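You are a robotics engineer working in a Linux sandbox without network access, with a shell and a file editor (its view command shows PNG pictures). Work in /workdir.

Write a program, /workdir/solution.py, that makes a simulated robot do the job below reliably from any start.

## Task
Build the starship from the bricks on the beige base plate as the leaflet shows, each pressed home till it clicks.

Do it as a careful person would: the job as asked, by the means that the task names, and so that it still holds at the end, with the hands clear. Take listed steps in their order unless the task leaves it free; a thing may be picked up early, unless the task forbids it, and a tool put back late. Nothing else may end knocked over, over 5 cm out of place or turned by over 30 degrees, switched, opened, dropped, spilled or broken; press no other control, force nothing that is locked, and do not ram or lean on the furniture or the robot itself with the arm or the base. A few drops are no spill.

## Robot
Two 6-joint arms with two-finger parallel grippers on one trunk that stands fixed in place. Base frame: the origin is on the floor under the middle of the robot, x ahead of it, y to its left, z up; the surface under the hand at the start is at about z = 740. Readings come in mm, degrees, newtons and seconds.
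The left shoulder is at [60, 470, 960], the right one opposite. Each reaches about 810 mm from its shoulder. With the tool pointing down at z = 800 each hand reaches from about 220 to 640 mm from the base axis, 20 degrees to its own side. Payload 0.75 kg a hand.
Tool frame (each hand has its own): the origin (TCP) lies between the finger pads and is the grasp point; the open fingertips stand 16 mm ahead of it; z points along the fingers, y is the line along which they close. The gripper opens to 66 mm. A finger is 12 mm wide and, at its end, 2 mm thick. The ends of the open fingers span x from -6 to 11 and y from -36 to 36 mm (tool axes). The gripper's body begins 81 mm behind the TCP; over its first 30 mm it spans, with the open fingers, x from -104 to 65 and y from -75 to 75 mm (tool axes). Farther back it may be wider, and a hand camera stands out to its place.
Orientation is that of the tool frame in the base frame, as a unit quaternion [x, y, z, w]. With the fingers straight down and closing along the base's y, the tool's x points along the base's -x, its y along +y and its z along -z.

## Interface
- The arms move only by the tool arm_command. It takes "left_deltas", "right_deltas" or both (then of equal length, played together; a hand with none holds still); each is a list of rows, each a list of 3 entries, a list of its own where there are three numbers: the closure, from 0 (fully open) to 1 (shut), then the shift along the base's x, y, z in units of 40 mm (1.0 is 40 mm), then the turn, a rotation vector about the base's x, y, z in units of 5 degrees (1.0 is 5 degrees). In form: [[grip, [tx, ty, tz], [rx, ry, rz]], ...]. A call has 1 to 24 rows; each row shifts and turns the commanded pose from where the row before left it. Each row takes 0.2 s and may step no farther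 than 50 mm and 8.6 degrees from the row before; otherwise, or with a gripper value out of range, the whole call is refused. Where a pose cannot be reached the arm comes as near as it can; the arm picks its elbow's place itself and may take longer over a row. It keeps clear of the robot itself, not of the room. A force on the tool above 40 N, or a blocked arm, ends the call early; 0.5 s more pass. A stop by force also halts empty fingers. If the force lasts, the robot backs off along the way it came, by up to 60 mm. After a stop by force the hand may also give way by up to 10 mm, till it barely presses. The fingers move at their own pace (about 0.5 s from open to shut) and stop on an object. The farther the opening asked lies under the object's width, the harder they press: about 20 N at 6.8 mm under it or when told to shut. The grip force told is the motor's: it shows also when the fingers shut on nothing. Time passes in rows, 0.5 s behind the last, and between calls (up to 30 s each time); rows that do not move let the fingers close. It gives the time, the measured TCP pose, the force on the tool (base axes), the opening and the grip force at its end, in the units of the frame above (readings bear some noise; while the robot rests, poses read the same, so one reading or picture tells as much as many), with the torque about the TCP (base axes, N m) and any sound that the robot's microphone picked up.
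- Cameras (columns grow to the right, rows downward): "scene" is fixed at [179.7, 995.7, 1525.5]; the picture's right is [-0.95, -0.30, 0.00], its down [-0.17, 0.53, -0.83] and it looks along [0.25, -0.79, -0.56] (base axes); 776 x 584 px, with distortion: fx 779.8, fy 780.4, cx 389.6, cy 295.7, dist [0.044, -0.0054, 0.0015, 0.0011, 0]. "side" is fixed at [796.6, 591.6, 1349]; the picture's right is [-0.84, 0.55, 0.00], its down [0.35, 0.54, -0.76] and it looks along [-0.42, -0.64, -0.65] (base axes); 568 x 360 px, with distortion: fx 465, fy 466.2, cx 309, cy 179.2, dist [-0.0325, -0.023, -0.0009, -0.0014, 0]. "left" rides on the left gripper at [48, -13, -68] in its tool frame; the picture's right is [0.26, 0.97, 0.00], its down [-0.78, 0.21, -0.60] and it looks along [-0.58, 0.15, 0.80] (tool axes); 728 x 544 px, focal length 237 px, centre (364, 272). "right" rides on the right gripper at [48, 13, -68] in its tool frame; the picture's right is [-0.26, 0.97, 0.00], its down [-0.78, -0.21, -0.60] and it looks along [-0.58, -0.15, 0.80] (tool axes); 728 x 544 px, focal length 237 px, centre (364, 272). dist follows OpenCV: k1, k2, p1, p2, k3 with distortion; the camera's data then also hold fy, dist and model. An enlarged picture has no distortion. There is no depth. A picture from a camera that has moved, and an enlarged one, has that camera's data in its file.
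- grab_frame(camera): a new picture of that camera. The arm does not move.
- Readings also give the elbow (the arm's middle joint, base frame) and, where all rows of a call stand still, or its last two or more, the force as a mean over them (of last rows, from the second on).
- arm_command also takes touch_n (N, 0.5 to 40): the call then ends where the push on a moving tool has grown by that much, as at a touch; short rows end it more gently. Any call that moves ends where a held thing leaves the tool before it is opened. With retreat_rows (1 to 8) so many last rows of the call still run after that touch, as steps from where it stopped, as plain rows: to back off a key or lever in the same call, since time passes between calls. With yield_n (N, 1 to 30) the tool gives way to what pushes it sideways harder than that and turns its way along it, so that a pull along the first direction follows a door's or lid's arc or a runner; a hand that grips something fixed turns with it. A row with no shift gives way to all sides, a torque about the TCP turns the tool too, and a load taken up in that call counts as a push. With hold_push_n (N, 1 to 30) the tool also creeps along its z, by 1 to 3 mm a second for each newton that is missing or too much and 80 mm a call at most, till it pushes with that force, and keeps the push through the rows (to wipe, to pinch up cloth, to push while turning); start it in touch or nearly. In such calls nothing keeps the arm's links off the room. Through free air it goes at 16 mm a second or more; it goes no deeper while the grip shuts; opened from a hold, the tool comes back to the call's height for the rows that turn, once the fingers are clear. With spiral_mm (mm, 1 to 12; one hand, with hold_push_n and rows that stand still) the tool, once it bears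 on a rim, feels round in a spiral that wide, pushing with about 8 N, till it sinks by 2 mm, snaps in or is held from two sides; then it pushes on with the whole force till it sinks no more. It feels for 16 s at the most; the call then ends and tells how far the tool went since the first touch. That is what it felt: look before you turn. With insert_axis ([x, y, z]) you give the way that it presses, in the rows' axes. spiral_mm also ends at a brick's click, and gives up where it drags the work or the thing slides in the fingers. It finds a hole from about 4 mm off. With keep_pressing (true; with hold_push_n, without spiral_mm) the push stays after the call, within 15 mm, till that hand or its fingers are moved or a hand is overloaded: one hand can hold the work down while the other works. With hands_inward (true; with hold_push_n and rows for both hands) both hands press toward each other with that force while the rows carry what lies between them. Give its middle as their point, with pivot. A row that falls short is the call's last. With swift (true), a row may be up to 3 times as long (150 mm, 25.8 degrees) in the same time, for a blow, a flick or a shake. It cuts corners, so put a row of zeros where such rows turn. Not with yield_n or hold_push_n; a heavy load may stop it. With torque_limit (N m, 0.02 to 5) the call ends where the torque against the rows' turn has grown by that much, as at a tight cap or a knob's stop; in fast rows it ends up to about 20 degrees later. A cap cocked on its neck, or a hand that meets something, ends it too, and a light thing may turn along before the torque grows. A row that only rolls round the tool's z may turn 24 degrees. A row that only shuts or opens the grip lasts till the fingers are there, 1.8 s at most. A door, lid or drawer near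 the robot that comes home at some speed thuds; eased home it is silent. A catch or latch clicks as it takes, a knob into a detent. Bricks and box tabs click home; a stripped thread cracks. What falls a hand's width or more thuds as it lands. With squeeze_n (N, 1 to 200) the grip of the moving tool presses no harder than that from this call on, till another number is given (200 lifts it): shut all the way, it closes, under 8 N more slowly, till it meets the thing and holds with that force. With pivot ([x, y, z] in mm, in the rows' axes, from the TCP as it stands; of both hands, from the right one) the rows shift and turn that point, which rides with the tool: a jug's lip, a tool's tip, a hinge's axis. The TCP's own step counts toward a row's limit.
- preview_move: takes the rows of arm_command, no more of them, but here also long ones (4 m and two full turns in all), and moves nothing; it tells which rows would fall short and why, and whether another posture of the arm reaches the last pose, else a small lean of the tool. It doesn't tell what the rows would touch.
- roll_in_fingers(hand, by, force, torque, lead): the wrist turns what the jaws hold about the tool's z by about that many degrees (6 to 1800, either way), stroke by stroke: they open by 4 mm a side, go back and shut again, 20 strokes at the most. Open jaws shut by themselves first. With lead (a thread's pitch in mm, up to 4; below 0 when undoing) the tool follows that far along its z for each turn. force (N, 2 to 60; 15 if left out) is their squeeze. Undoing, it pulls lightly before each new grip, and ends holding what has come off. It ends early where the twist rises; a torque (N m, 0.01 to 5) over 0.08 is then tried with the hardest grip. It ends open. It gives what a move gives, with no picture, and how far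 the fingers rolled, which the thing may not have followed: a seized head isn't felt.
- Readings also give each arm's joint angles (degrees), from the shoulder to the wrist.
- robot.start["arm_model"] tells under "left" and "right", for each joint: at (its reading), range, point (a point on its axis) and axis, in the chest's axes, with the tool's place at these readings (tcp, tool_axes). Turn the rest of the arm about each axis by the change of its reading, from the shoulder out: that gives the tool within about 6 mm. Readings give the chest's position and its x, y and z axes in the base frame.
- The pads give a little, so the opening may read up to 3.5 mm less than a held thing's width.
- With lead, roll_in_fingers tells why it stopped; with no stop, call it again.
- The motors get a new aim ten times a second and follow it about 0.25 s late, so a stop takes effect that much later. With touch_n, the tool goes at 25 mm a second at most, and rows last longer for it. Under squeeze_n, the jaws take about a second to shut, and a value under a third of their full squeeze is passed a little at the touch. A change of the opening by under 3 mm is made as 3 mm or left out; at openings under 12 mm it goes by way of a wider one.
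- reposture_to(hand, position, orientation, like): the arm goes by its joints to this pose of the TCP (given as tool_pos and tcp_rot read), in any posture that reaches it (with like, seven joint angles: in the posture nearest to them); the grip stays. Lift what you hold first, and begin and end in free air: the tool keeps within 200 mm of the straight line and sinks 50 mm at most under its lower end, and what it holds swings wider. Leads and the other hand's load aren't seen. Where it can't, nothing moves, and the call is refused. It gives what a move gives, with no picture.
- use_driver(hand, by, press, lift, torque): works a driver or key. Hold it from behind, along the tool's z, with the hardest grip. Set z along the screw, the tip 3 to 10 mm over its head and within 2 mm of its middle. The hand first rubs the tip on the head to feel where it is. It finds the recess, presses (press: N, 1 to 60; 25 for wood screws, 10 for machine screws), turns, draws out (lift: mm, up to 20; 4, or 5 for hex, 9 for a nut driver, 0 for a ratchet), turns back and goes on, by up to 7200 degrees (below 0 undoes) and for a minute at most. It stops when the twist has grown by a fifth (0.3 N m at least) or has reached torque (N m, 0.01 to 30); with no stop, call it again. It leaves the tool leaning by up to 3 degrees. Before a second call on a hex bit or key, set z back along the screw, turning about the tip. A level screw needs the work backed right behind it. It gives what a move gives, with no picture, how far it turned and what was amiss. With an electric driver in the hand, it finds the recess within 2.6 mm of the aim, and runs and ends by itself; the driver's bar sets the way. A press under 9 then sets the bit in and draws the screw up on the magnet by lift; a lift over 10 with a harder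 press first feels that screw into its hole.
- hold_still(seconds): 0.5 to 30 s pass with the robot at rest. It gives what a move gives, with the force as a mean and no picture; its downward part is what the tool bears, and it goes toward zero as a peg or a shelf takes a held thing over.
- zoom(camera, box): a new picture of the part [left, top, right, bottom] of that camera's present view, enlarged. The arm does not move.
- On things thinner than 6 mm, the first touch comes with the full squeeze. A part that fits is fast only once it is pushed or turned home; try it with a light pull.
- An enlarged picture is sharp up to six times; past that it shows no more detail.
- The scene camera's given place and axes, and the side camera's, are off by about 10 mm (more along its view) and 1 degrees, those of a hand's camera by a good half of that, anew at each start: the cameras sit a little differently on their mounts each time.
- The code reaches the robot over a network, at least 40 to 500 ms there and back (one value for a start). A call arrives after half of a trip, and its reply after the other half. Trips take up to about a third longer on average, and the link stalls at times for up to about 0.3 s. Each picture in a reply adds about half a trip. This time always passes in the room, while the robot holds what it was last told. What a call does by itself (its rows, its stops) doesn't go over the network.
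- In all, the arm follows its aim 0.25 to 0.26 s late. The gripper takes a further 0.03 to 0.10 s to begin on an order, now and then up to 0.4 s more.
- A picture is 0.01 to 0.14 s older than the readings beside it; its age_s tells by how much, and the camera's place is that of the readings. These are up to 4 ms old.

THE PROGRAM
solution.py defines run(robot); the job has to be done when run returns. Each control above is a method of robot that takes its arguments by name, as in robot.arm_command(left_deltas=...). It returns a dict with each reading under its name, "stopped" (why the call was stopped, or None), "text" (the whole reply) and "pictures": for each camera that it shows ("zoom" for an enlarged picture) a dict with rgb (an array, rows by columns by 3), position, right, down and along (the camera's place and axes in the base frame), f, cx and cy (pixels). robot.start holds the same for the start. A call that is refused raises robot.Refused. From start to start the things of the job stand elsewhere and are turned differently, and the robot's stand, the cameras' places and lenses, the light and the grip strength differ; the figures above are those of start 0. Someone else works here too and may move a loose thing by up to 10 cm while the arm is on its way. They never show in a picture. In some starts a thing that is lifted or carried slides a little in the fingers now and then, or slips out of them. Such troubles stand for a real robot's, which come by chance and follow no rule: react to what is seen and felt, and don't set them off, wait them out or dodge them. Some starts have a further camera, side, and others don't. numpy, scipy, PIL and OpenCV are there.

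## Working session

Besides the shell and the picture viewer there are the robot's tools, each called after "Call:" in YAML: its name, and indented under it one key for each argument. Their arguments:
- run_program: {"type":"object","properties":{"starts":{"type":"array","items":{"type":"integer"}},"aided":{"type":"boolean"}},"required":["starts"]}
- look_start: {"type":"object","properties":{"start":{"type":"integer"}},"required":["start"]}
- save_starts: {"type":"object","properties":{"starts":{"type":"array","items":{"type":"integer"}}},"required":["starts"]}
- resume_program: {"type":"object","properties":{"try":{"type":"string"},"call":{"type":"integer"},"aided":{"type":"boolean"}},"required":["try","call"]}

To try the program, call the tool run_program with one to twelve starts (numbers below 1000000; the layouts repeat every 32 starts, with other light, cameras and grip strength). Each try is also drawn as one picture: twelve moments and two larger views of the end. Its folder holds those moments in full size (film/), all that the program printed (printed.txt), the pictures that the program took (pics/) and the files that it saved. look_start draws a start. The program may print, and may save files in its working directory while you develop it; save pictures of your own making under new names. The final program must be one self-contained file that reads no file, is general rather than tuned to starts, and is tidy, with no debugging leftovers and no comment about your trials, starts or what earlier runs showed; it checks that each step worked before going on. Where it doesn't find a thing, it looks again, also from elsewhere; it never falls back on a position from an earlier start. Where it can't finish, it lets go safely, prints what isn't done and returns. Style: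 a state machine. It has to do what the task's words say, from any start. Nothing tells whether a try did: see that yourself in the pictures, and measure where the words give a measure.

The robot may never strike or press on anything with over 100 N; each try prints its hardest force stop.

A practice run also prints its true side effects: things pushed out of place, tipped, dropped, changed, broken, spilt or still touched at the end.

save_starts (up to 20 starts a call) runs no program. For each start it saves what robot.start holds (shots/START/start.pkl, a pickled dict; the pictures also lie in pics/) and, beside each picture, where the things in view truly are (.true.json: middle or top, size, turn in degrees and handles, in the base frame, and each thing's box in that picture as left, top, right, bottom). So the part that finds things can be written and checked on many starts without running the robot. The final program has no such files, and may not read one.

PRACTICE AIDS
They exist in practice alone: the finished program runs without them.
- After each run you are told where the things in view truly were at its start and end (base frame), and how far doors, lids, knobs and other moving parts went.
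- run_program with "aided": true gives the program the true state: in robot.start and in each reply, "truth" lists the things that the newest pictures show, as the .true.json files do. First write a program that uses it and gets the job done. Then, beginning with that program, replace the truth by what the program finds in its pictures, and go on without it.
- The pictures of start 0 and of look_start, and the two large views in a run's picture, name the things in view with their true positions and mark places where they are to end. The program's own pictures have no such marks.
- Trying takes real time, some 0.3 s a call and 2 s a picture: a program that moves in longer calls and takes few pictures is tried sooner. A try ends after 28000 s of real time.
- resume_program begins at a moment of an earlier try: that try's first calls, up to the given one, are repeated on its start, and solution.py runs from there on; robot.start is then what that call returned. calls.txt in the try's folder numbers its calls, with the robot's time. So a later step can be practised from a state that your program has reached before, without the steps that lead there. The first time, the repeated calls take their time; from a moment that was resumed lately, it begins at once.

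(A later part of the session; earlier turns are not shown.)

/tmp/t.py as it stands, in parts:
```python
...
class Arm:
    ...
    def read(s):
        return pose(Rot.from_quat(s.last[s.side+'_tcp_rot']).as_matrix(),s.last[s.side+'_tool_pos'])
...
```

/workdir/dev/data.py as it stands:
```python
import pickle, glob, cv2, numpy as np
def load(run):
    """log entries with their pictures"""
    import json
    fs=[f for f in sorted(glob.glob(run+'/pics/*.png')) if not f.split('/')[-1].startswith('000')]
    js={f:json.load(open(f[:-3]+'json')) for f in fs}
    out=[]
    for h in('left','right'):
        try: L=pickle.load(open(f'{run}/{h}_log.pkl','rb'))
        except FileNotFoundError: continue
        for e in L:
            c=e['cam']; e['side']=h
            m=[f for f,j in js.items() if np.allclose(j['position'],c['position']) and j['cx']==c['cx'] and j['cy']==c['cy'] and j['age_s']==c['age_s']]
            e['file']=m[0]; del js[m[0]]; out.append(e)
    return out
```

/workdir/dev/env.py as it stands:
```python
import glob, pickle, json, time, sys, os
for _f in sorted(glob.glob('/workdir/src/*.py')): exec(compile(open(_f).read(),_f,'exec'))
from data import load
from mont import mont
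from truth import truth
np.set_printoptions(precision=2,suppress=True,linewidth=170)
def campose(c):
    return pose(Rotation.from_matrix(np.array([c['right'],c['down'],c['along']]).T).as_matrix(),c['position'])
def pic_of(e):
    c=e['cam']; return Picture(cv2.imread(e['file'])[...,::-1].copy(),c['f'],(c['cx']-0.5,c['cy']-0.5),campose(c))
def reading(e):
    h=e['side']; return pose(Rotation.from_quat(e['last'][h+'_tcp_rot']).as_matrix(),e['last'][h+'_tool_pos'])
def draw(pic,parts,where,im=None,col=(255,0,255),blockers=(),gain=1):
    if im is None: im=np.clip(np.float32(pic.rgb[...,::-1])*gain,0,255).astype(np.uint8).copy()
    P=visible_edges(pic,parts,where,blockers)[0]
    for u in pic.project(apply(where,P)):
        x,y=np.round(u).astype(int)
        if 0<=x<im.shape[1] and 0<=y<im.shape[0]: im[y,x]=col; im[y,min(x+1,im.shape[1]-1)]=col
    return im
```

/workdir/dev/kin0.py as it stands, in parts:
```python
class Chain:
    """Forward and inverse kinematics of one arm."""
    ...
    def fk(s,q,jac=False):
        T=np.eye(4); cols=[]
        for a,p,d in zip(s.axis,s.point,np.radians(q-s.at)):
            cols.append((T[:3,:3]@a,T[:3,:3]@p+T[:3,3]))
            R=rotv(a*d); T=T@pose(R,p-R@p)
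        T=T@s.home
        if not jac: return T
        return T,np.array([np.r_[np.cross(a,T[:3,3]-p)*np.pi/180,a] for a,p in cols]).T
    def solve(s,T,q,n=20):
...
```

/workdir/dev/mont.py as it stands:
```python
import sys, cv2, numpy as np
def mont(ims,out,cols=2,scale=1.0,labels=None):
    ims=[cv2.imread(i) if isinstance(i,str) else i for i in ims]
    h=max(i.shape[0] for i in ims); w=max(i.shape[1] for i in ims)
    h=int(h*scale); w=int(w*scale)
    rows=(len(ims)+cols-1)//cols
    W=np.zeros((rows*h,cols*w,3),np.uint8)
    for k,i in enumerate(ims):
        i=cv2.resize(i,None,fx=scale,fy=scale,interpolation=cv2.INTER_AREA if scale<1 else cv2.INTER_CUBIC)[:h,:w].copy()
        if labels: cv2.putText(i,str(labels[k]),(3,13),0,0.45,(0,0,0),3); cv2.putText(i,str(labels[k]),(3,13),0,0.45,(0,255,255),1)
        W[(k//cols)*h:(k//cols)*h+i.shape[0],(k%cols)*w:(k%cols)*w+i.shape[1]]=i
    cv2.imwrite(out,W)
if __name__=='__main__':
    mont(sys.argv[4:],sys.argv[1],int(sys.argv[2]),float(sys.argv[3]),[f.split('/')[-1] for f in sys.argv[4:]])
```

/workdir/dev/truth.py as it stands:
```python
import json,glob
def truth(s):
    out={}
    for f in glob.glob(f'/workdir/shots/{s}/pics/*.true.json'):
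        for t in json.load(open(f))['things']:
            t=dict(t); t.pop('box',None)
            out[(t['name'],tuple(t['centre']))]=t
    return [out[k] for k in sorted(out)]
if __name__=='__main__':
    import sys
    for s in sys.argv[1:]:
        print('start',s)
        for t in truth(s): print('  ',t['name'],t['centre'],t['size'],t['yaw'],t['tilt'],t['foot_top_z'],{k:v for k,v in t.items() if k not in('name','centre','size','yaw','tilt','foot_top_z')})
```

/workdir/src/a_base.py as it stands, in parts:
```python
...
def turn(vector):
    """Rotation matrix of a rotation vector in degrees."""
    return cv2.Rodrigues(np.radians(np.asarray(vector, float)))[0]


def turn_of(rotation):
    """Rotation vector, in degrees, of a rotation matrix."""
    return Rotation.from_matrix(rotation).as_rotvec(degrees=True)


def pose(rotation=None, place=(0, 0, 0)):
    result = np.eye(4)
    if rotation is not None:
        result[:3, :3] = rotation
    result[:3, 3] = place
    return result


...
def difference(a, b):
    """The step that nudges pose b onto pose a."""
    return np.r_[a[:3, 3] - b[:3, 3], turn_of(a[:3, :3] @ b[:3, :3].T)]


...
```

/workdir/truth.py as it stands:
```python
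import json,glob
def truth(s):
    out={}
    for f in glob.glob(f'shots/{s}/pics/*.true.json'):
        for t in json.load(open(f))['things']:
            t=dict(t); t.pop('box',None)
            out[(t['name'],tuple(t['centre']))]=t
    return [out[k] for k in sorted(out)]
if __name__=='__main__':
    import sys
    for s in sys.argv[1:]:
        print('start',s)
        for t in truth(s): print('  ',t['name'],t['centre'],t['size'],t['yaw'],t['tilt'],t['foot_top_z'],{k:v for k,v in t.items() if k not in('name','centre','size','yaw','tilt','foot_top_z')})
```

Call:
run_program:
  starts: [6,7,13]

```text
start 6: the program ran to its end; ended at 57 s after 70 calls; force stops 0; side effects: none; picture: runs/007_start6/film.png
truly, at the start (base frame, mm): beige base plate middle [462.0, -41.0, 751.0], turned -88.0 degrees; dark grey two-by-four brick middle [351.0, 30.0, 755.0], turned 168.0 degrees; dark grey two-by-four brick middle [304.0, -25.0, 746.0], turned 137.0 degrees; white two-by-three sloped brick middle [282.0, -96.0, 746.0], turned -95.0 degrees; white two-by-four brick middle [429.0, -128.0, 755.0], turned 148.0 degrees; white two-by-four brick middle [577.0, -314.0, 755.0], turned 68.0 degrees; red two-by-two sloped brick middle [429.0, 124.0, 755.0], turned -92.0 degrees; red two-by-two sloped brick middle [569.0, -98.0, 755.0], turned 144.0 degrees; grey two-by-six brick middle [500.0, -217.0, 755.0], turned 46.0 degrees; grey two-by-six brick middle [488.0, 145.0, 755.0], turned 2.0 degrees; black two-by-two brick middle [427.0, 171.0, 755.0], turned -90.0 degrees; white two-by-three brick middle [425.0, -338.0, 755.0], turned -131.0 degrees; white two-by-two sloped brick middle [297.0, 237.0, 746.0], turned -52.0 degrees; black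 round brick middle [446.0, -421.0, 746.0], turned 35.0 degrees; black round brick middle [480.0, 188.0, 755.0], turned 95.0 degrees; red two-by-four brick middle [515.0, 318.0, 746.0], turned -69.0 degrees
truly, at the end (base frame, mm): beige base plate middle [462.0, -41.0, 751.0], turned -88.0 degrees; dark grey two-by-four brick middle [351.0, 30.0, 755.0], turned 168.0 degrees; dark grey two-by-four brick middle [304.0, -25.0, 746.0], turned 137.0 degrees; white two-by-three sloped brick middle [282.0, -96.0, 746.0], turned -95.0 degrees; white two-by-four brick middle [429.0, -128.0, 755.0], turned 148.0 degrees; white two-by-four brick middle [577.0, -314.0, 755.0], turned 68.0 degrees; red two-by-two sloped brick middle [429.0, 124.0, 755.0], turned -92.0 degrees; red two-by-two sloped brick middle [569.0, -98.0, 755.0], turned 144.0 degrees; grey two-by-six brick middle [500.0, -217.0, 755.0], turned 46.0 degrees; grey two-by-six brick middle [488.0, 145.0, 755.0], turned 2.0 degrees; black two-by-two brick middle [427.0, 171.0, 755.0], turned -90.0 degrees; white two-by-three brick middle [425.0, -338.0, 755.0], turned -131.0 degrees; white two-by-two sloped brick middle [297.0, 237.0, 746.0], turned -52.0 degrees; black round brick middle [446.0, -421.0, 746.0], turned 35.0 degrees; black round brick middle [480.0, 188.0, 755.0], turned 95.0 degrees; red two-by-four brick middle [515.0, 318.0, 746.0], turned -69.0 degrees

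start 7: the program ran to its end; ended at 65 s after 70 calls; force stops 0; side effects: none; picture: runs/007_start7/film.png
truly, at the start (base frame, mm): beige base plate middle [462.0, -40.0, 751.0], turned -88.0 degrees; dark grey two-by-four brick middle [293.0, 98.0, 746.0], turned -68.0 degrees; dark grey two-by-four brick middle [482.0, 48.0, 755.0], turned -172.0 degrees; white two-by-three sloped brick middle [523.0, -229.0, 755.0], turned -148.0 degrees; white two-by-four brick middle [586.0, -395.0, 746.0], turned 37.0 degrees; white two-by-four brick middle [350.0, -77.0, 755.0], turned -169.0 degrees; red two-by-two sloped brick middle [449.0, 121.0, 755.0], turned 10.0 degrees; red two-by-two sloped brick middle [377.0, -21.0, 755.0], turned -19.0 degrees; grey two-by-six brick middle [516.0, -426.0, 746.0], turned -175.0 degrees; grey two-by-six brick middle [483.0, 120.0, 755.0], turned 87.0 degrees; black two-by-two brick middle [415.0, 162.0, 755.0], turned -124.0 degrees; white two-by-three brick middle [346.0, -133.0, 755.0], turned 18.0 degrees; white two-by-two sloped brick middle [487.0, 356.0, 746.0], turned 112.0 degrees; black round brick middle [460.0, -281.0, 755.0], turned 156.0 degrees; black round brick middle [480.0, 188.0, 755.0], turned 95.0 degrees; red two-by-four brick middle [422.0, 352.0, 746.0], turned 6.0 degrees
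truly, at the end (base frame, mm): beige base plate middle [462.0, -40.0, 751.0], turned -88.0 degrees; dark grey two-by-four brick middle [293.0, 98.0, 746.0], turned -68.0 degrees; dark grey two-by-four brick middle [482.0, 48.0, 755.0], turned -172.0 degrees; white two-by-three sloped brick middle [523.0, -229.0, 755.0], turned -148.0 degrees; white two-by-four brick middle [586.0, -395.0, 746.0], turned 37.0 degrees; white two-by-four brick middle [350.0, -77.0, 755.0], turned -169.0 degrees; red two-by-two sloped brick middle [449.0, 121.0, 755.0], turned 10.0 degrees; red two-by-two sloped brick middle [377.0, -21.0, 755.0], turned -19.0 degrees; grey two-by-six brick middle [516.0, -426.0, 746.0], turned -175.0 degrees; grey two-by-six brick middle [483.0, 120.0, 755.0], turned 87.0 degrees; black two-by-two brick middle [415.0, 162.0, 755.0], turned -124.0 degrees; white two-by-three brick middle [346.0, -133.0, 755.0], turned 18.0 degrees; white two-by-two sloped brick middle [487.0, 356.0, 746.0], turned 112.0 degrees; black round brick middle [460.0, -281.0, 755.0], turned 156.0 degrees; black round brick middle [480.0, 188.0, 755.0], turned 95.0 degrees; red two-by-four brick middle [422.0, 352.0, 746.0], turned 6.0 degrees

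start 13: the program ran to its end; ended at 68 s after 70 calls; force stops 0; side effects: none; picture: runs/007_start13/film.png
truly, at the start (base frame, mm): beige base plate middle [467.0, -60.0, 751.0], turned -102.0 degrees; dark grey two-by-four brick middle [340.0, -38.0, 755.0], turned -11.0 degrees; dark grey two-by-four brick middle [636.0, 65.0, 746.0], turned 90.0 degrees; white two-by-three sloped brick middle [287.0, -265.0, 746.0], turned -47.0 degrees; white two-by-four brick middle [530.0, -251.0, 755.0], turned 87.0 degrees; white two-by-four brick middle [585.0, -178.0, 755.0], turned 82.0 degrees; red two-by-two sloped brick middle [429.0, 124.0, 755.0], turned -92.0 degrees; red two-by-two sloped brick middle [281.0, -216.0, 746.0], turned -19.0 degrees; grey two-by-six brick middle [303.0, -119.0, 746.0], turned -85.0 degrees; grey two-by-six brick middle [483.0, 120.0, 755.0], turned 87.0 degrees; black two-by-two brick middle [427.0, 171.0, 755.0], turned -90.0 degrees; white two-by-three brick middle [533.0, -307.0, 755.0], turned -31.0 degrees; white two-by-two sloped brick middle [517.0, 160.0, 755.0], turned -99.0 degrees; black round brick middle [324.0, -386.0, 746.0], turned -85.0 degrees; black round brick middle [480.0, 188.0, 755.0], turned 95.0 degrees; red two-by-four brick middle [554.0, 40.0, 755.0], turned -175.0 degrees
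truly, at the end (base frame, mm): beige base plate middle [467.0, -60.0, 751.0], turned -102.0 degrees; dark grey two-by-four brick middle [340.0, -38.0, 755.0], turned -11.0 degrees; dark grey two-by-four brick middle [636.0, 65.0, 746.0], turned 90.0 degrees; white two-by-three sloped brick middle [287.0, -265.0, 746.0], turned -47.0 degrees; white two-by-four brick middle [530.0, -251.0, 755.0], turned 87.0 degrees; white two-by-four brick middle [585.0, -178.0, 755.0], turned 82.0 degrees; red two-by-two sloped brick middle [429.0, 124.0, 755.0], turned -92.0 degrees; red two-by-two sloped brick middle [281.0, -216.0, 746.0], turned -19.0 degrees; grey two-by-six brick middle [303.0, -119.0, 746.0], turned -85.0 degrees; grey two-by-six brick middle [483.0, 120.0, 755.0], turned 87.0 degrees; black two-by-two brick middle [427.0, 171.0, 755.0], turned -90.0 degrees; white two-by-three brick middle [533.0, -307.0, 755.0], turned -31.0 degrees; white two-by-two sloped brick middle [517.0, 160.0, 755.0], turned -99.0 degrees; black round brick middle [324.0, -386.0, 746.0], turned -85.0 degrees; black round brick middle [480.0, 188.0, 755.0], turned 95.0 degrees; red two-by-four brick middle [554.0, 40.0, 755.0], turned -175.0 degrees
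```

```bash
cd /workdir/dev; cat > id2.py <<'E'
from env import *
rotv=lambda v:turn(np.degrees(v)); logr=lambda R:np.radians(turn_of(R)); Rot=Rotation
exec(open('kin0.py').read())
for s in (6,7,13):
    c=Chain(pickle.load(open(f'../shots/{s}/start.pkl','rb')),'right')
    A=[];B=[]
    for i,(tag,cmd,l) in enumerate(pickle.load(open(f'../runs/007_start{s}/ident.pkl','rb'))):
        qr=np.array(l['right_joint angles'])[c.USED]; M=pose(Rot.from_quat(l['right_tcp_rot']).as_matrix(),l['right_tool_pos'])
        T,J=c.fk(qr,True); W=np.diag(1/np.array([.04]*3+[.05]*3))
        q=qr+np.linalg.solve(J.T@W@W@J+np.eye(6)/.04**2,J.T@W@W@difference(M,T))
        qc=c.solve(cmd,q)[0]
        Jr=J.copy(); Jr[:3]*=180/np.pi/1000
        tau=Jr.T@np.r_[l['right_force'],l['right_ft_torque']]
        A.append(qc-q);B.append(tau)
        if tag=='repo': q0=qc
        if s==6 and 0<i<37: print(tag,l['time'],'%.1f'%(qc-q0)[1],'c-q',qc-q,'tau',tau)
        elif tag in('big','wait') and i%4==1: print(s,tag,qc-q)
    A=np.array(A)[1:];B=np.array(B)[1:]
    print(s,'k Nm/deg',np.array([np.polyfit(A[:,j],B[:,j],1) for j in range(6)]).T.round(3))
E
python3 id2.py
```

```text
repo 1.5 0.0 c-q [ 0.03 -0.25 -1.12 -0.1  -0.2  -0.22] tau [-0.09  0.44  1.86  0.04  1.43  0.05]
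step 2.3 0.4 c-q [ 0.18 -0.5  -0.63  0.05  0.03  0.18] tau [-0.32  0.45  2.03 -0.14  1.42 -0.01]
step 3.1 0.8 c-q [ 0.02 -0.23 -0.34  0.25  0.4  -0.09] tau [ 0.31 -1.18 -0.91  0.03 -0.27 -0.05]
step 3.8 1.2 c-q [ 0.12 -0.38 -0.21  0.25  0.05  0.28] tau [ 0.29 -0.58  0.18  0.07  0.28  0.01]
step 4.6 1.6 c-q [ 0.1  -0.17 -0.56  0.13  0.39  0.28] tau [ 0.23 -0.48  0.16  0.04  0.25 -0.01]
step 5.6 2.0 c-q [-0.02 -0.35 -0.17  0.24  0.26 -0.02] tau [ 0.44 -1.01 -0.49  0.12 -0.08 -0.01]
step 6.3 2.4 c-q [ 0.11 -0.44  0.04  0.26  0.15 -0.02] tau [-0.12 -0.98 -0.76 -0.08 -0.31 -0.02]
step 7.1 2.0 c-q [-0.1  -0.87 -0.36 -0.06 -0.13 -0.02] tau [ 0.26 -0.6  -0.4   0.18 -0.02  0.04]
step 7.9 1.6 c-q [-0.19 -1.29 -0.73  0.06 -0.29 -0.08] tau [0.34 0.7  0.95 0.17 0.55 0.05]
step 8.6 1.2 c-q [-0.16 -1.65 -0.84  0.   -0.19 -0.43] tau [ 0.01  0.55  0.02  0.07 -0.13  0.04]
step 9.4 0.8 c-q [-0.01 -2.04 -1.2  -0.28  0.   -0.02] tau [-0.81  1.46  0.83 -0.26  0.17 -0.01]
step 10.2 0.4 c-q [-0.03 -2.3  -0.91 -0.45 -0.34  0.17] tau [0.1  1.73 0.76 0.08 0.03 0.05]
step 11.1 -0.0 c-q [-0.1  -2.09 -0.84 -0.23  0.03 -0.22] tau [ 0.41  1.57  0.65  0.17 -0.13  0.02]
step 11.9 -0.4 c-q [-0.21 -2.15 -1.03 -0.03 -0.2  -0.19] tau [0.06 1.57 0.71 0.08 0.03 0.02]
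step 12.7 -0.8 c-q [ 0.1  -2.26 -0.77 -0.33 -0.2   0.3 ] tau [-0.04  1.41  0.62  0.08 -0.08  0.05]
step 13.4 -1.2 c-q [ 0.08 -2.39 -0.69 -0.26 -0.46  0.4 ] tau [ 0.17  1.8   0.78  0.03  0.   -0.01]
step 14.2 -1.6 c-q [-0.05 -2.22 -0.88 -0.26 -0.1  -0.01] tau [0.25 1.6  0.88 0.11 0.08 0.01]
step 14.9 -2.0 c-q [-0.09 -2.39 -0.64 -0.16 -0.59  0.08] tau [-0.07  1.09  0.28  0.06 -0.16  0.05]
step 15.7 -2.4 c-q [-0.09 -2.26 -0.94 -0.25 -0.21 -0.2 ] tau [-0.37  1.94  0.9  -0.02  0.03  0.06]
step 16.5 -2.0 c-q [ 0.12 -1.84 -0.49  0.14  0.04  0.21] tau [ 0.36  0.34 -0.64  0.07 -0.7   0.  ]
step 17.4 -1.6 c-q [ 0.06 -1.43 -0.37  0.23  0.42 -0.09] tau [ 0.02 -0.27 -1.75 -0.09 -1.44 -0.06]
step 18.1 -1.2 c-q [ 0.19 -0.98 -0.16  0.15  0.1   0.27] tau [ 0.47 -0.66 -0.89  0.03 -0.55 -0.06]
step 19.0 -0.8 c-q [ 0.08 -0.61 -0.58  0.14  0.19 -0.03] tau [-0.48  0.04  0.62 -0.18  0.41 -0.01]
step 19.8 -0.4 c-q [ 0.11 -0.22 -0.43  0.11  0.43  0.37] tau [ 0.24 -1.01 -0.72  0.03 -0.2  -0.01]
step 20.5 -0.0 c-q [ 0.06 -0.44 -0.15  0.35  0.1  -0.  ] tau [-0.4  -1.8  -1.27 -0.19 -0.41 -0.02]
step 21.3 0.4 c-q [ 0.14 -0.38 -0.2   0.06  0.1   0.07] tau [ 0.09 -1.08 -1.01 -0.06 -0.42 -0.07]
step 22.0 0.8 c-q [ 0.07 -0.32 -0.35  0.21  0.49  0.16] tau [ 0.39 -1.28 -0.73  0.03 -0.15 -0.04]
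big 22.8 2.4 c-q [ 0.1  -0.44  0.11  0.23  0.16  0.36] tau [-0.46 -1.04 -0.71 -0.19 -0.25 -0.02]
wait 23.6 2.4 c-q [ 0.11 -0.45  0.04  0.15  0.17  0.38] tau [-0.1  -0.85 -0.71 -0.06 -0.29 -0.  ]
wait 24.3 2.4 c-q [ 0.12 -0.48  0.03  0.16  0.18  0.38] tau [-0.02 -0.73 -0.58 -0.08 -0.26 -0.08]
wait 25.1 2.4 c-q [ 0.12 -0.48  0.    0.16  0.18  0.38] tau [-0.06 -0.8  -0.57 -0.07 -0.22 -0.04]
big 26.3 -2.4 c-q [-0.1  -2.27 -0.81  0.02 -0.57 -0.32] tau [-0.48  1.23  0.49 -0.05  0.01  0.05]
wait 27.0 -2.4 c-q [-0.09 -2.16 -0.78  0.06 -0.59 -0.3 ] tau [-0.34  1.74  1.09  0.    0.3   0.06]
wait 27.8 -2.4 c-q [-0.09 -2.13 -0.76  0.06 -0.59 -0.3 ] tau [-0.01  2.15  1.14  0.06  0.16  0.02]
wait 28.6 -2.4 c-q [-0.1  -2.18 -0.65  0.06 -0.52 -0.31] tau [-0.45  1.74  0.65 -0.04 -0.07  0.02]
repo 30.2 0.0 c-q [-0.04 -1.62 -0.11 -0.01  0.24  0.38] tau [ 0.17  0.4  -1.59  0.02 -1.05 -0.02]
6 wait [-0.03 -0.26 -0.16  0.31  0.54  0.07]
6 wait [ 0.01 -1.66 -0.65 -0.4  -0.32  0.25]
6 k Nm/deg [[-0.05 -1.23 -1.77 -0.12 -0.48 -0.05]
 [ 0.   -1.11 -0.79  0.   -0.1   0.01]]
7 wait [ 0.2  -0.2  -1.28  0.23  0.74  0.31]
7 wait [-0.18 -1.98 -1.44  0.07  0.39 -0.29]
7 wait [ 0.22 -0.05 -0.67 -0.11  0.52  0.43]
7 wait [-0.07 -1.47 -1.08 -0.24  0.1   0.1 ]
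7 k Nm/deg [[-0.1  -0.93 -1.01 -0.21  0.16 -0.06]
 [ 0.01 -0.64 -0.74  0.01 -0.15  0.01]]
13 wait [ 0.11 -0.48  0.05  0.22  0.1   0.07]
13 wait [-0.03 -2.16 -0.93 -0.24 -0.21 -0.06]
13 wait [ 0.07 -0.11  0.01  0.39  0.2   0.02]
13 wait [ 0.01 -1.4  -1.1  -0.26 -0.07 -0.14]
13 k Nm/deg [[ 0.05 -1.18 -1.48 -0.23 -0.71 -0.11]
 [-0.01 -1.05 -0.73 -0.   -0.13 -0.01]]
```

```bash
cd /workdir && ls && ls src dev runs | head -100 && cat src/a_base.py src/b_shapes.py
```

```text
dev
leaflet.png
pics
runs
shots
solution.py
src
start0
truth.py
dev:
base0.py
coll.py
data.py
env.py
err1.py
err2.py
fing1.py
id2.py
ident.py
kin0.py
mont.py
plate1.py
truth.py

runs:
003_start6
004_start6
005_start12
005_start6
005_start7
006_start0
006_start1
006_start11
006_start13
006_start15
006_start17
006_start18
006_start2
006_start21
006_start26
006_start31
006_start9
007_start13
007_start6
007_start7

src:
a_base.py
b_shapes.py
c_picture.py
import itertools
from dataclasses import dataclass, field

import cv2
import numpy as np
from scipy.optimize import least_squares
from scipy.spatial import ConvexHull
from scipy.spatial.transform import Rotation

# ---------------------------------------------------------------------------
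# Poses (4 x 4 matrices, mm) and angles (degrees)
# ---------------------------------------------------------------------------

X, Y, Z = np.eye(3)


def unit(v):
    v = np.asarray(v, float)
    return v / np.maximum(np.linalg.norm(v, axis=-1, keepdims=True), 1e-9)


def turn(vector):
    """Rotation matrix of a rotation vector in degrees."""
    return cv2.Rodrigues(np.radians(np.asarray(vector, float)))[0]


def turn_of(rotation):
    """Rotation vector, in degrees, of a rotation matrix."""
    return Rotation.from_matrix(rotation).as_rotvec(degrees=True)


def pose(rotation=None, place=(0, 0, 0)):
    result = np.eye(4)
    if rotation is not None:
        result[:3, :3] = rotation
    result[:3, 3] = place
    return result


def inverse(p):
    return pose(p[:3, :3].T, -p[:3, :3].T @ p[:3, 3])


def apply(p, points):
    return np.asarray(points, float) @ p[:3, :3].T + p[:3, 3]


def nudged(p, step):
    """The pose shifted by step[:3] and turned about its own origin by step[3:], in the outer axes."""
    return pose(turn(step[3:]) @ p[:3, :3], p[:3, 3] + step[:3])


def shifted(p, shift):
    return pose(p[:3, :3], p[:3, 3] + shift)


def difference(a, b):
    """The step that nudges pose b onto pose a."""
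    return np.r_[a[:3, 3] - b[:3, 3], turn_of(a[:3, :3] @ b[:3, :3].T)]


def heading_of(v):
    return np.degrees(np.arctan2(v[1], v[0]))


def angle_between(a, b):
    return np.degrees(np.arccos(np.clip(unit(a) @ unit(b), -1, 1)))


def wrap(angle):
    return (angle + 180) % 360 - 180


def turn_onto(a, b):
    """The smallest rotation that takes direction a to direction b."""
    axis = np.cross(a, b)
    if np.linalg.norm(axis) < 1e-9:
        axis = np.cross(a, X if abs(unit(a)[0]) < 0.9 else Y)
    return turn(unit(axis) * angle_between(a, b))


def tool_rotation(heading, tilt=0.0):
    """Fingers down and tilted toward the heading, closing across it."""
    return turn(Z * heading) @ turn(-Y * tilt) @ np.diag([-1.0, 1.0, -1.0])


# ---------------------------------------------------------------------------
# Shapes: the edges that a camera can see of a brick, the plate or a finger
# ---------------------------------------------------------------------------

PITCH, HEIGHT, STUD_RADIUS, STUD_HEIGHT = 8.0, 9.6, 2.4, 1.7
PLATE_STUDS, PLATE_THICKNESS = 14, 3.2
WALL, LIP, PLAY = 1.3, 1.7, 0.1


class Solid:
    """A convex body with studs on top, and points along its edges."""

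    def __init__(self, corners, studs=(), smooth=False, spacing=1.0):
        self.corners = np.array(corners, float)
        self.low, self.high = self.corners.min(0), self.corners.max(0)
        self.studs = np.array(studs, float).reshape(-1, 2)
        self.smooth = smooth
        hull = ConvexHull(self.corners)
        self.planes = np.unique(hull.equations.round(6), axis=0)
        self.rows = []
        for s, (simplex, around) in enumerate(zip(hull.simplices, hull.neighbors)):
            for k, other in enumerate(around):
                first, second = hull.equations[[s, other], :3]
                if other > s and first @ second < 0.97:
                    self.add_line(*self.corners[np.delete(simplex, k)], first, second, spacing)
        top = self.high[2]
        for x, y in self.studs:
            self.add_circle((x, y, top + STUD_HEIGHT), STUD_RADIUS, Z)
            self.add_circle((x, y, top), STUD_RADIUS, Z, hollow=True)
        self.gather()

    def add_line(self, a, b, first, second, spacing=1.0, detail=False):
        a, b = np.array(a, float), np.array(b, float)
        length = np.linalg.norm(b - a)
        count = max(1, round(length / spacing))
        for t in (np.arange(count) + 0.5) / count:
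            self.rows.append([*(a + t * (b - a)), *(b - a) / length, *first, *second, length / count, False, detail])

    def add_circle(self, middle, radius, facing, hollow=False, walled=True, count=12):
        for a in np.arange(count) * 2 * np.pi / count:
            out = np.array([np.cos(a), np.sin(a), 0])
            self.rows.append([*(middle + radius * out), -out[1], out[0], 0, *facing, *(out if walled else facing),
                              2 * np.pi * radius / count, hollow, True])

    def gather(self):
        rows = np.array(self.rows, float)
        self.points, self.tangents, self.first, self.second = (rows[:, k:k + 3] for k in (0, 3, 6, 9))
        self.lengths, self.hollow, self.detail = rows[:, 12], rows[:, 13] > 0, rows[:, 14] > 0

    def hides(self, eye, points, margin=0.0):
        """Which of the points lie behind this body, seen from the eye (all in its own frame)."""
        normals, offsets = self.planes[:, :3], self.planes[:, 3] - margin
        at_point, at_eye = points @ normals.T + offsets + 0.05, normals @ eye + offsets + 0.05
        crossing = at_point / np.where(np.abs(at_point - at_eye) < 1e-9, 1e-9, at_point - at_eye)
        enter = np.where(at_point > at_eye, crossing, 0).max(1).clip(min=0)
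        leave = np.where(at_point <= at_eye, crossing, 1).min(1).clip(max=1)
        return enter < leave

    def studs_hide(self, eye, points):
        """Which of the points lie behind one of the studs."""
        hidden = np.zeros(len(points), bool)
        if not 0 < len(self.studs) <= 12:
            return hidden
        rays = eye - points
        rise = np.where(np.abs(rays[:, 2]) < 1e-6, 1e-6, rays[:, 2])
        for height in (0.5, 1.1, STUD_HEIGHT - 0.05):
            t = (self.high[2] + height - points[:, 2]) / rise
            spots = points[:, None, :2] + (t[:, None] * rays[:, :2])[:, None] - self.studs
            hidden |= (t > 0) & ((spots ** 2).sum(2).min(1) < (STUD_RADIUS - 0.1) ** 2)
        return hidden

    def edges(self, eye):
        """Points, tangents, weights and 'is a detail' of the edges that face the eye (in the body's frame)."""
        rays = unit(eye - self.points)
        a, b = (self.first * rays).sum(1), (self.second * rays).sum(1)
        seen = np.where(self.hollow, np.minimum(a, b) > 0.15, np.maximum(a, b) > 0.03)
        seen[seen] = ~(self.hides(eye, self.points[seen]) | self.studs_hide(eye, self.points[seen]))
        far_rim_of_stud = self.detail & (b < 0) & (a > 0.3)
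        weights = self.lengths * np.linalg.norm(np.cross(self.tangents, rays), axis=1)
        weights *= np.where(far_rim_of_stud, 0.4, 1.0)
        found = self.points[seen], self.tangents[seen], weights[seen], self.detail[seen]
        reach = np.linalg.norm(eye[:2])
        if not self.smooth or reach < 2 * self.high[0]:
            return found
        angles = np.arctan2(eye[1], eye[0]) + np.array([-1, 1]) * np.arccos(self.high[0] / reach)
        flanks = np.array([[self.high[0] * np.cos(t), self.high[0] * np.sin(t), z]
                           for t in angles for z in np.linspace(self.low[2] + 0.6, self.high[2] - 0.6, 8)])
        extra = flanks, np.tile(Z, (16, 1)), np.full(16, 1.2 * reach / np.linalg.norm(eye)), np.zeros(16, bool)
        return tuple(np.concatenate(pair) for pair in zip(found, extra))


def box_corners(low, high):
    return np.array(list(itertools.product(*zip(low, high))), float)


def stud_grid(along, across):
    return [((i - (along - 1) / 2) * PITCH, (j - (across - 1) / 2) * PITCH)
            for i in range(along) for j in range(across)]


def brick_shape(length, form):
    """A brick two studs wide. Its origin is the middle of its body; a slope falls toward +x."""
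    x, y, z = length * PITCH / 2 - PLAY, PITCH - PLAY, HEIGHT / 2
    studs = stud_grid(length, 2)
    if form == "round":
        ring = np.arange(40) * np.pi / 20
        corners = [(y * np.cos(a), y * np.sin(a), h) for a in ring for h in (-z, z)]
    elif form == "slope":
        profile = [(-x, -z), (x, -z), (x, LIP - z), (PITCH - x - PLAY, z), (-x, z)]
        corners, studs = [(u, v, w) for u, w in profile for v in (-y, y)], studs[:2]
    else:
        corners = box_corners((-x, -y, -z), (x, y, z))
    shape = Solid(corners, studs, smooth=form == "round")
    if form == "round":
        shape.add_circle((0, 0, -z), y - WALL, -Z, walled=False, count=32)
    else:
        inner = np.array([(1, 1), (-1, 1), (-1, -1), (1, -1)]) * (x - WALL, y - WALL)
        for a, b in zip(inner, np.roll(inner, 1, axis=0)):
            shape.add_line((*a, -z), (*b, -z), -Z, -Z, detail=True)
    for (u, _), radius in itertools.product(stud_grid(length - 1, 1), (3.25, STUD_RADIUS)):
        shape.add_circle((u, 0, -z), radius, -Z, walled=False)
    shape.gather()
    shape.form, shape.length = form, length
    shape.symmetry = 1 if form == "slope" else 4 if length == 2 else 2
    shape.extremes = np.vstack([shape.corners, shape.points[shape.points[:, 2] > z + 1]])
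    return shape


SHAPES = {
    "2x2": brick_shape(2, "box"), "2x3": brick_shape(3, "box"), "2x4": brick_shape(4, "box"),
    "2x6": brick_shape(6, "box"), "2x2 slope": brick_shape(2, "slope"), "2x3 slope": brick_shape(3, "slope"),
    "round": brick_shape(2, "round"),
}
PLATE_HALF = PLATE_STUDS * PITCH / 2 - PLAY
PLATE = Solid(box_corners((-PLATE_HALF, -PLATE_HALF, -PLATE_THICKNESS), (PLATE_HALF, PLATE_HALF, 0)),
              stud_grid(PLATE_STUDS, PLATE_STUDS))
```

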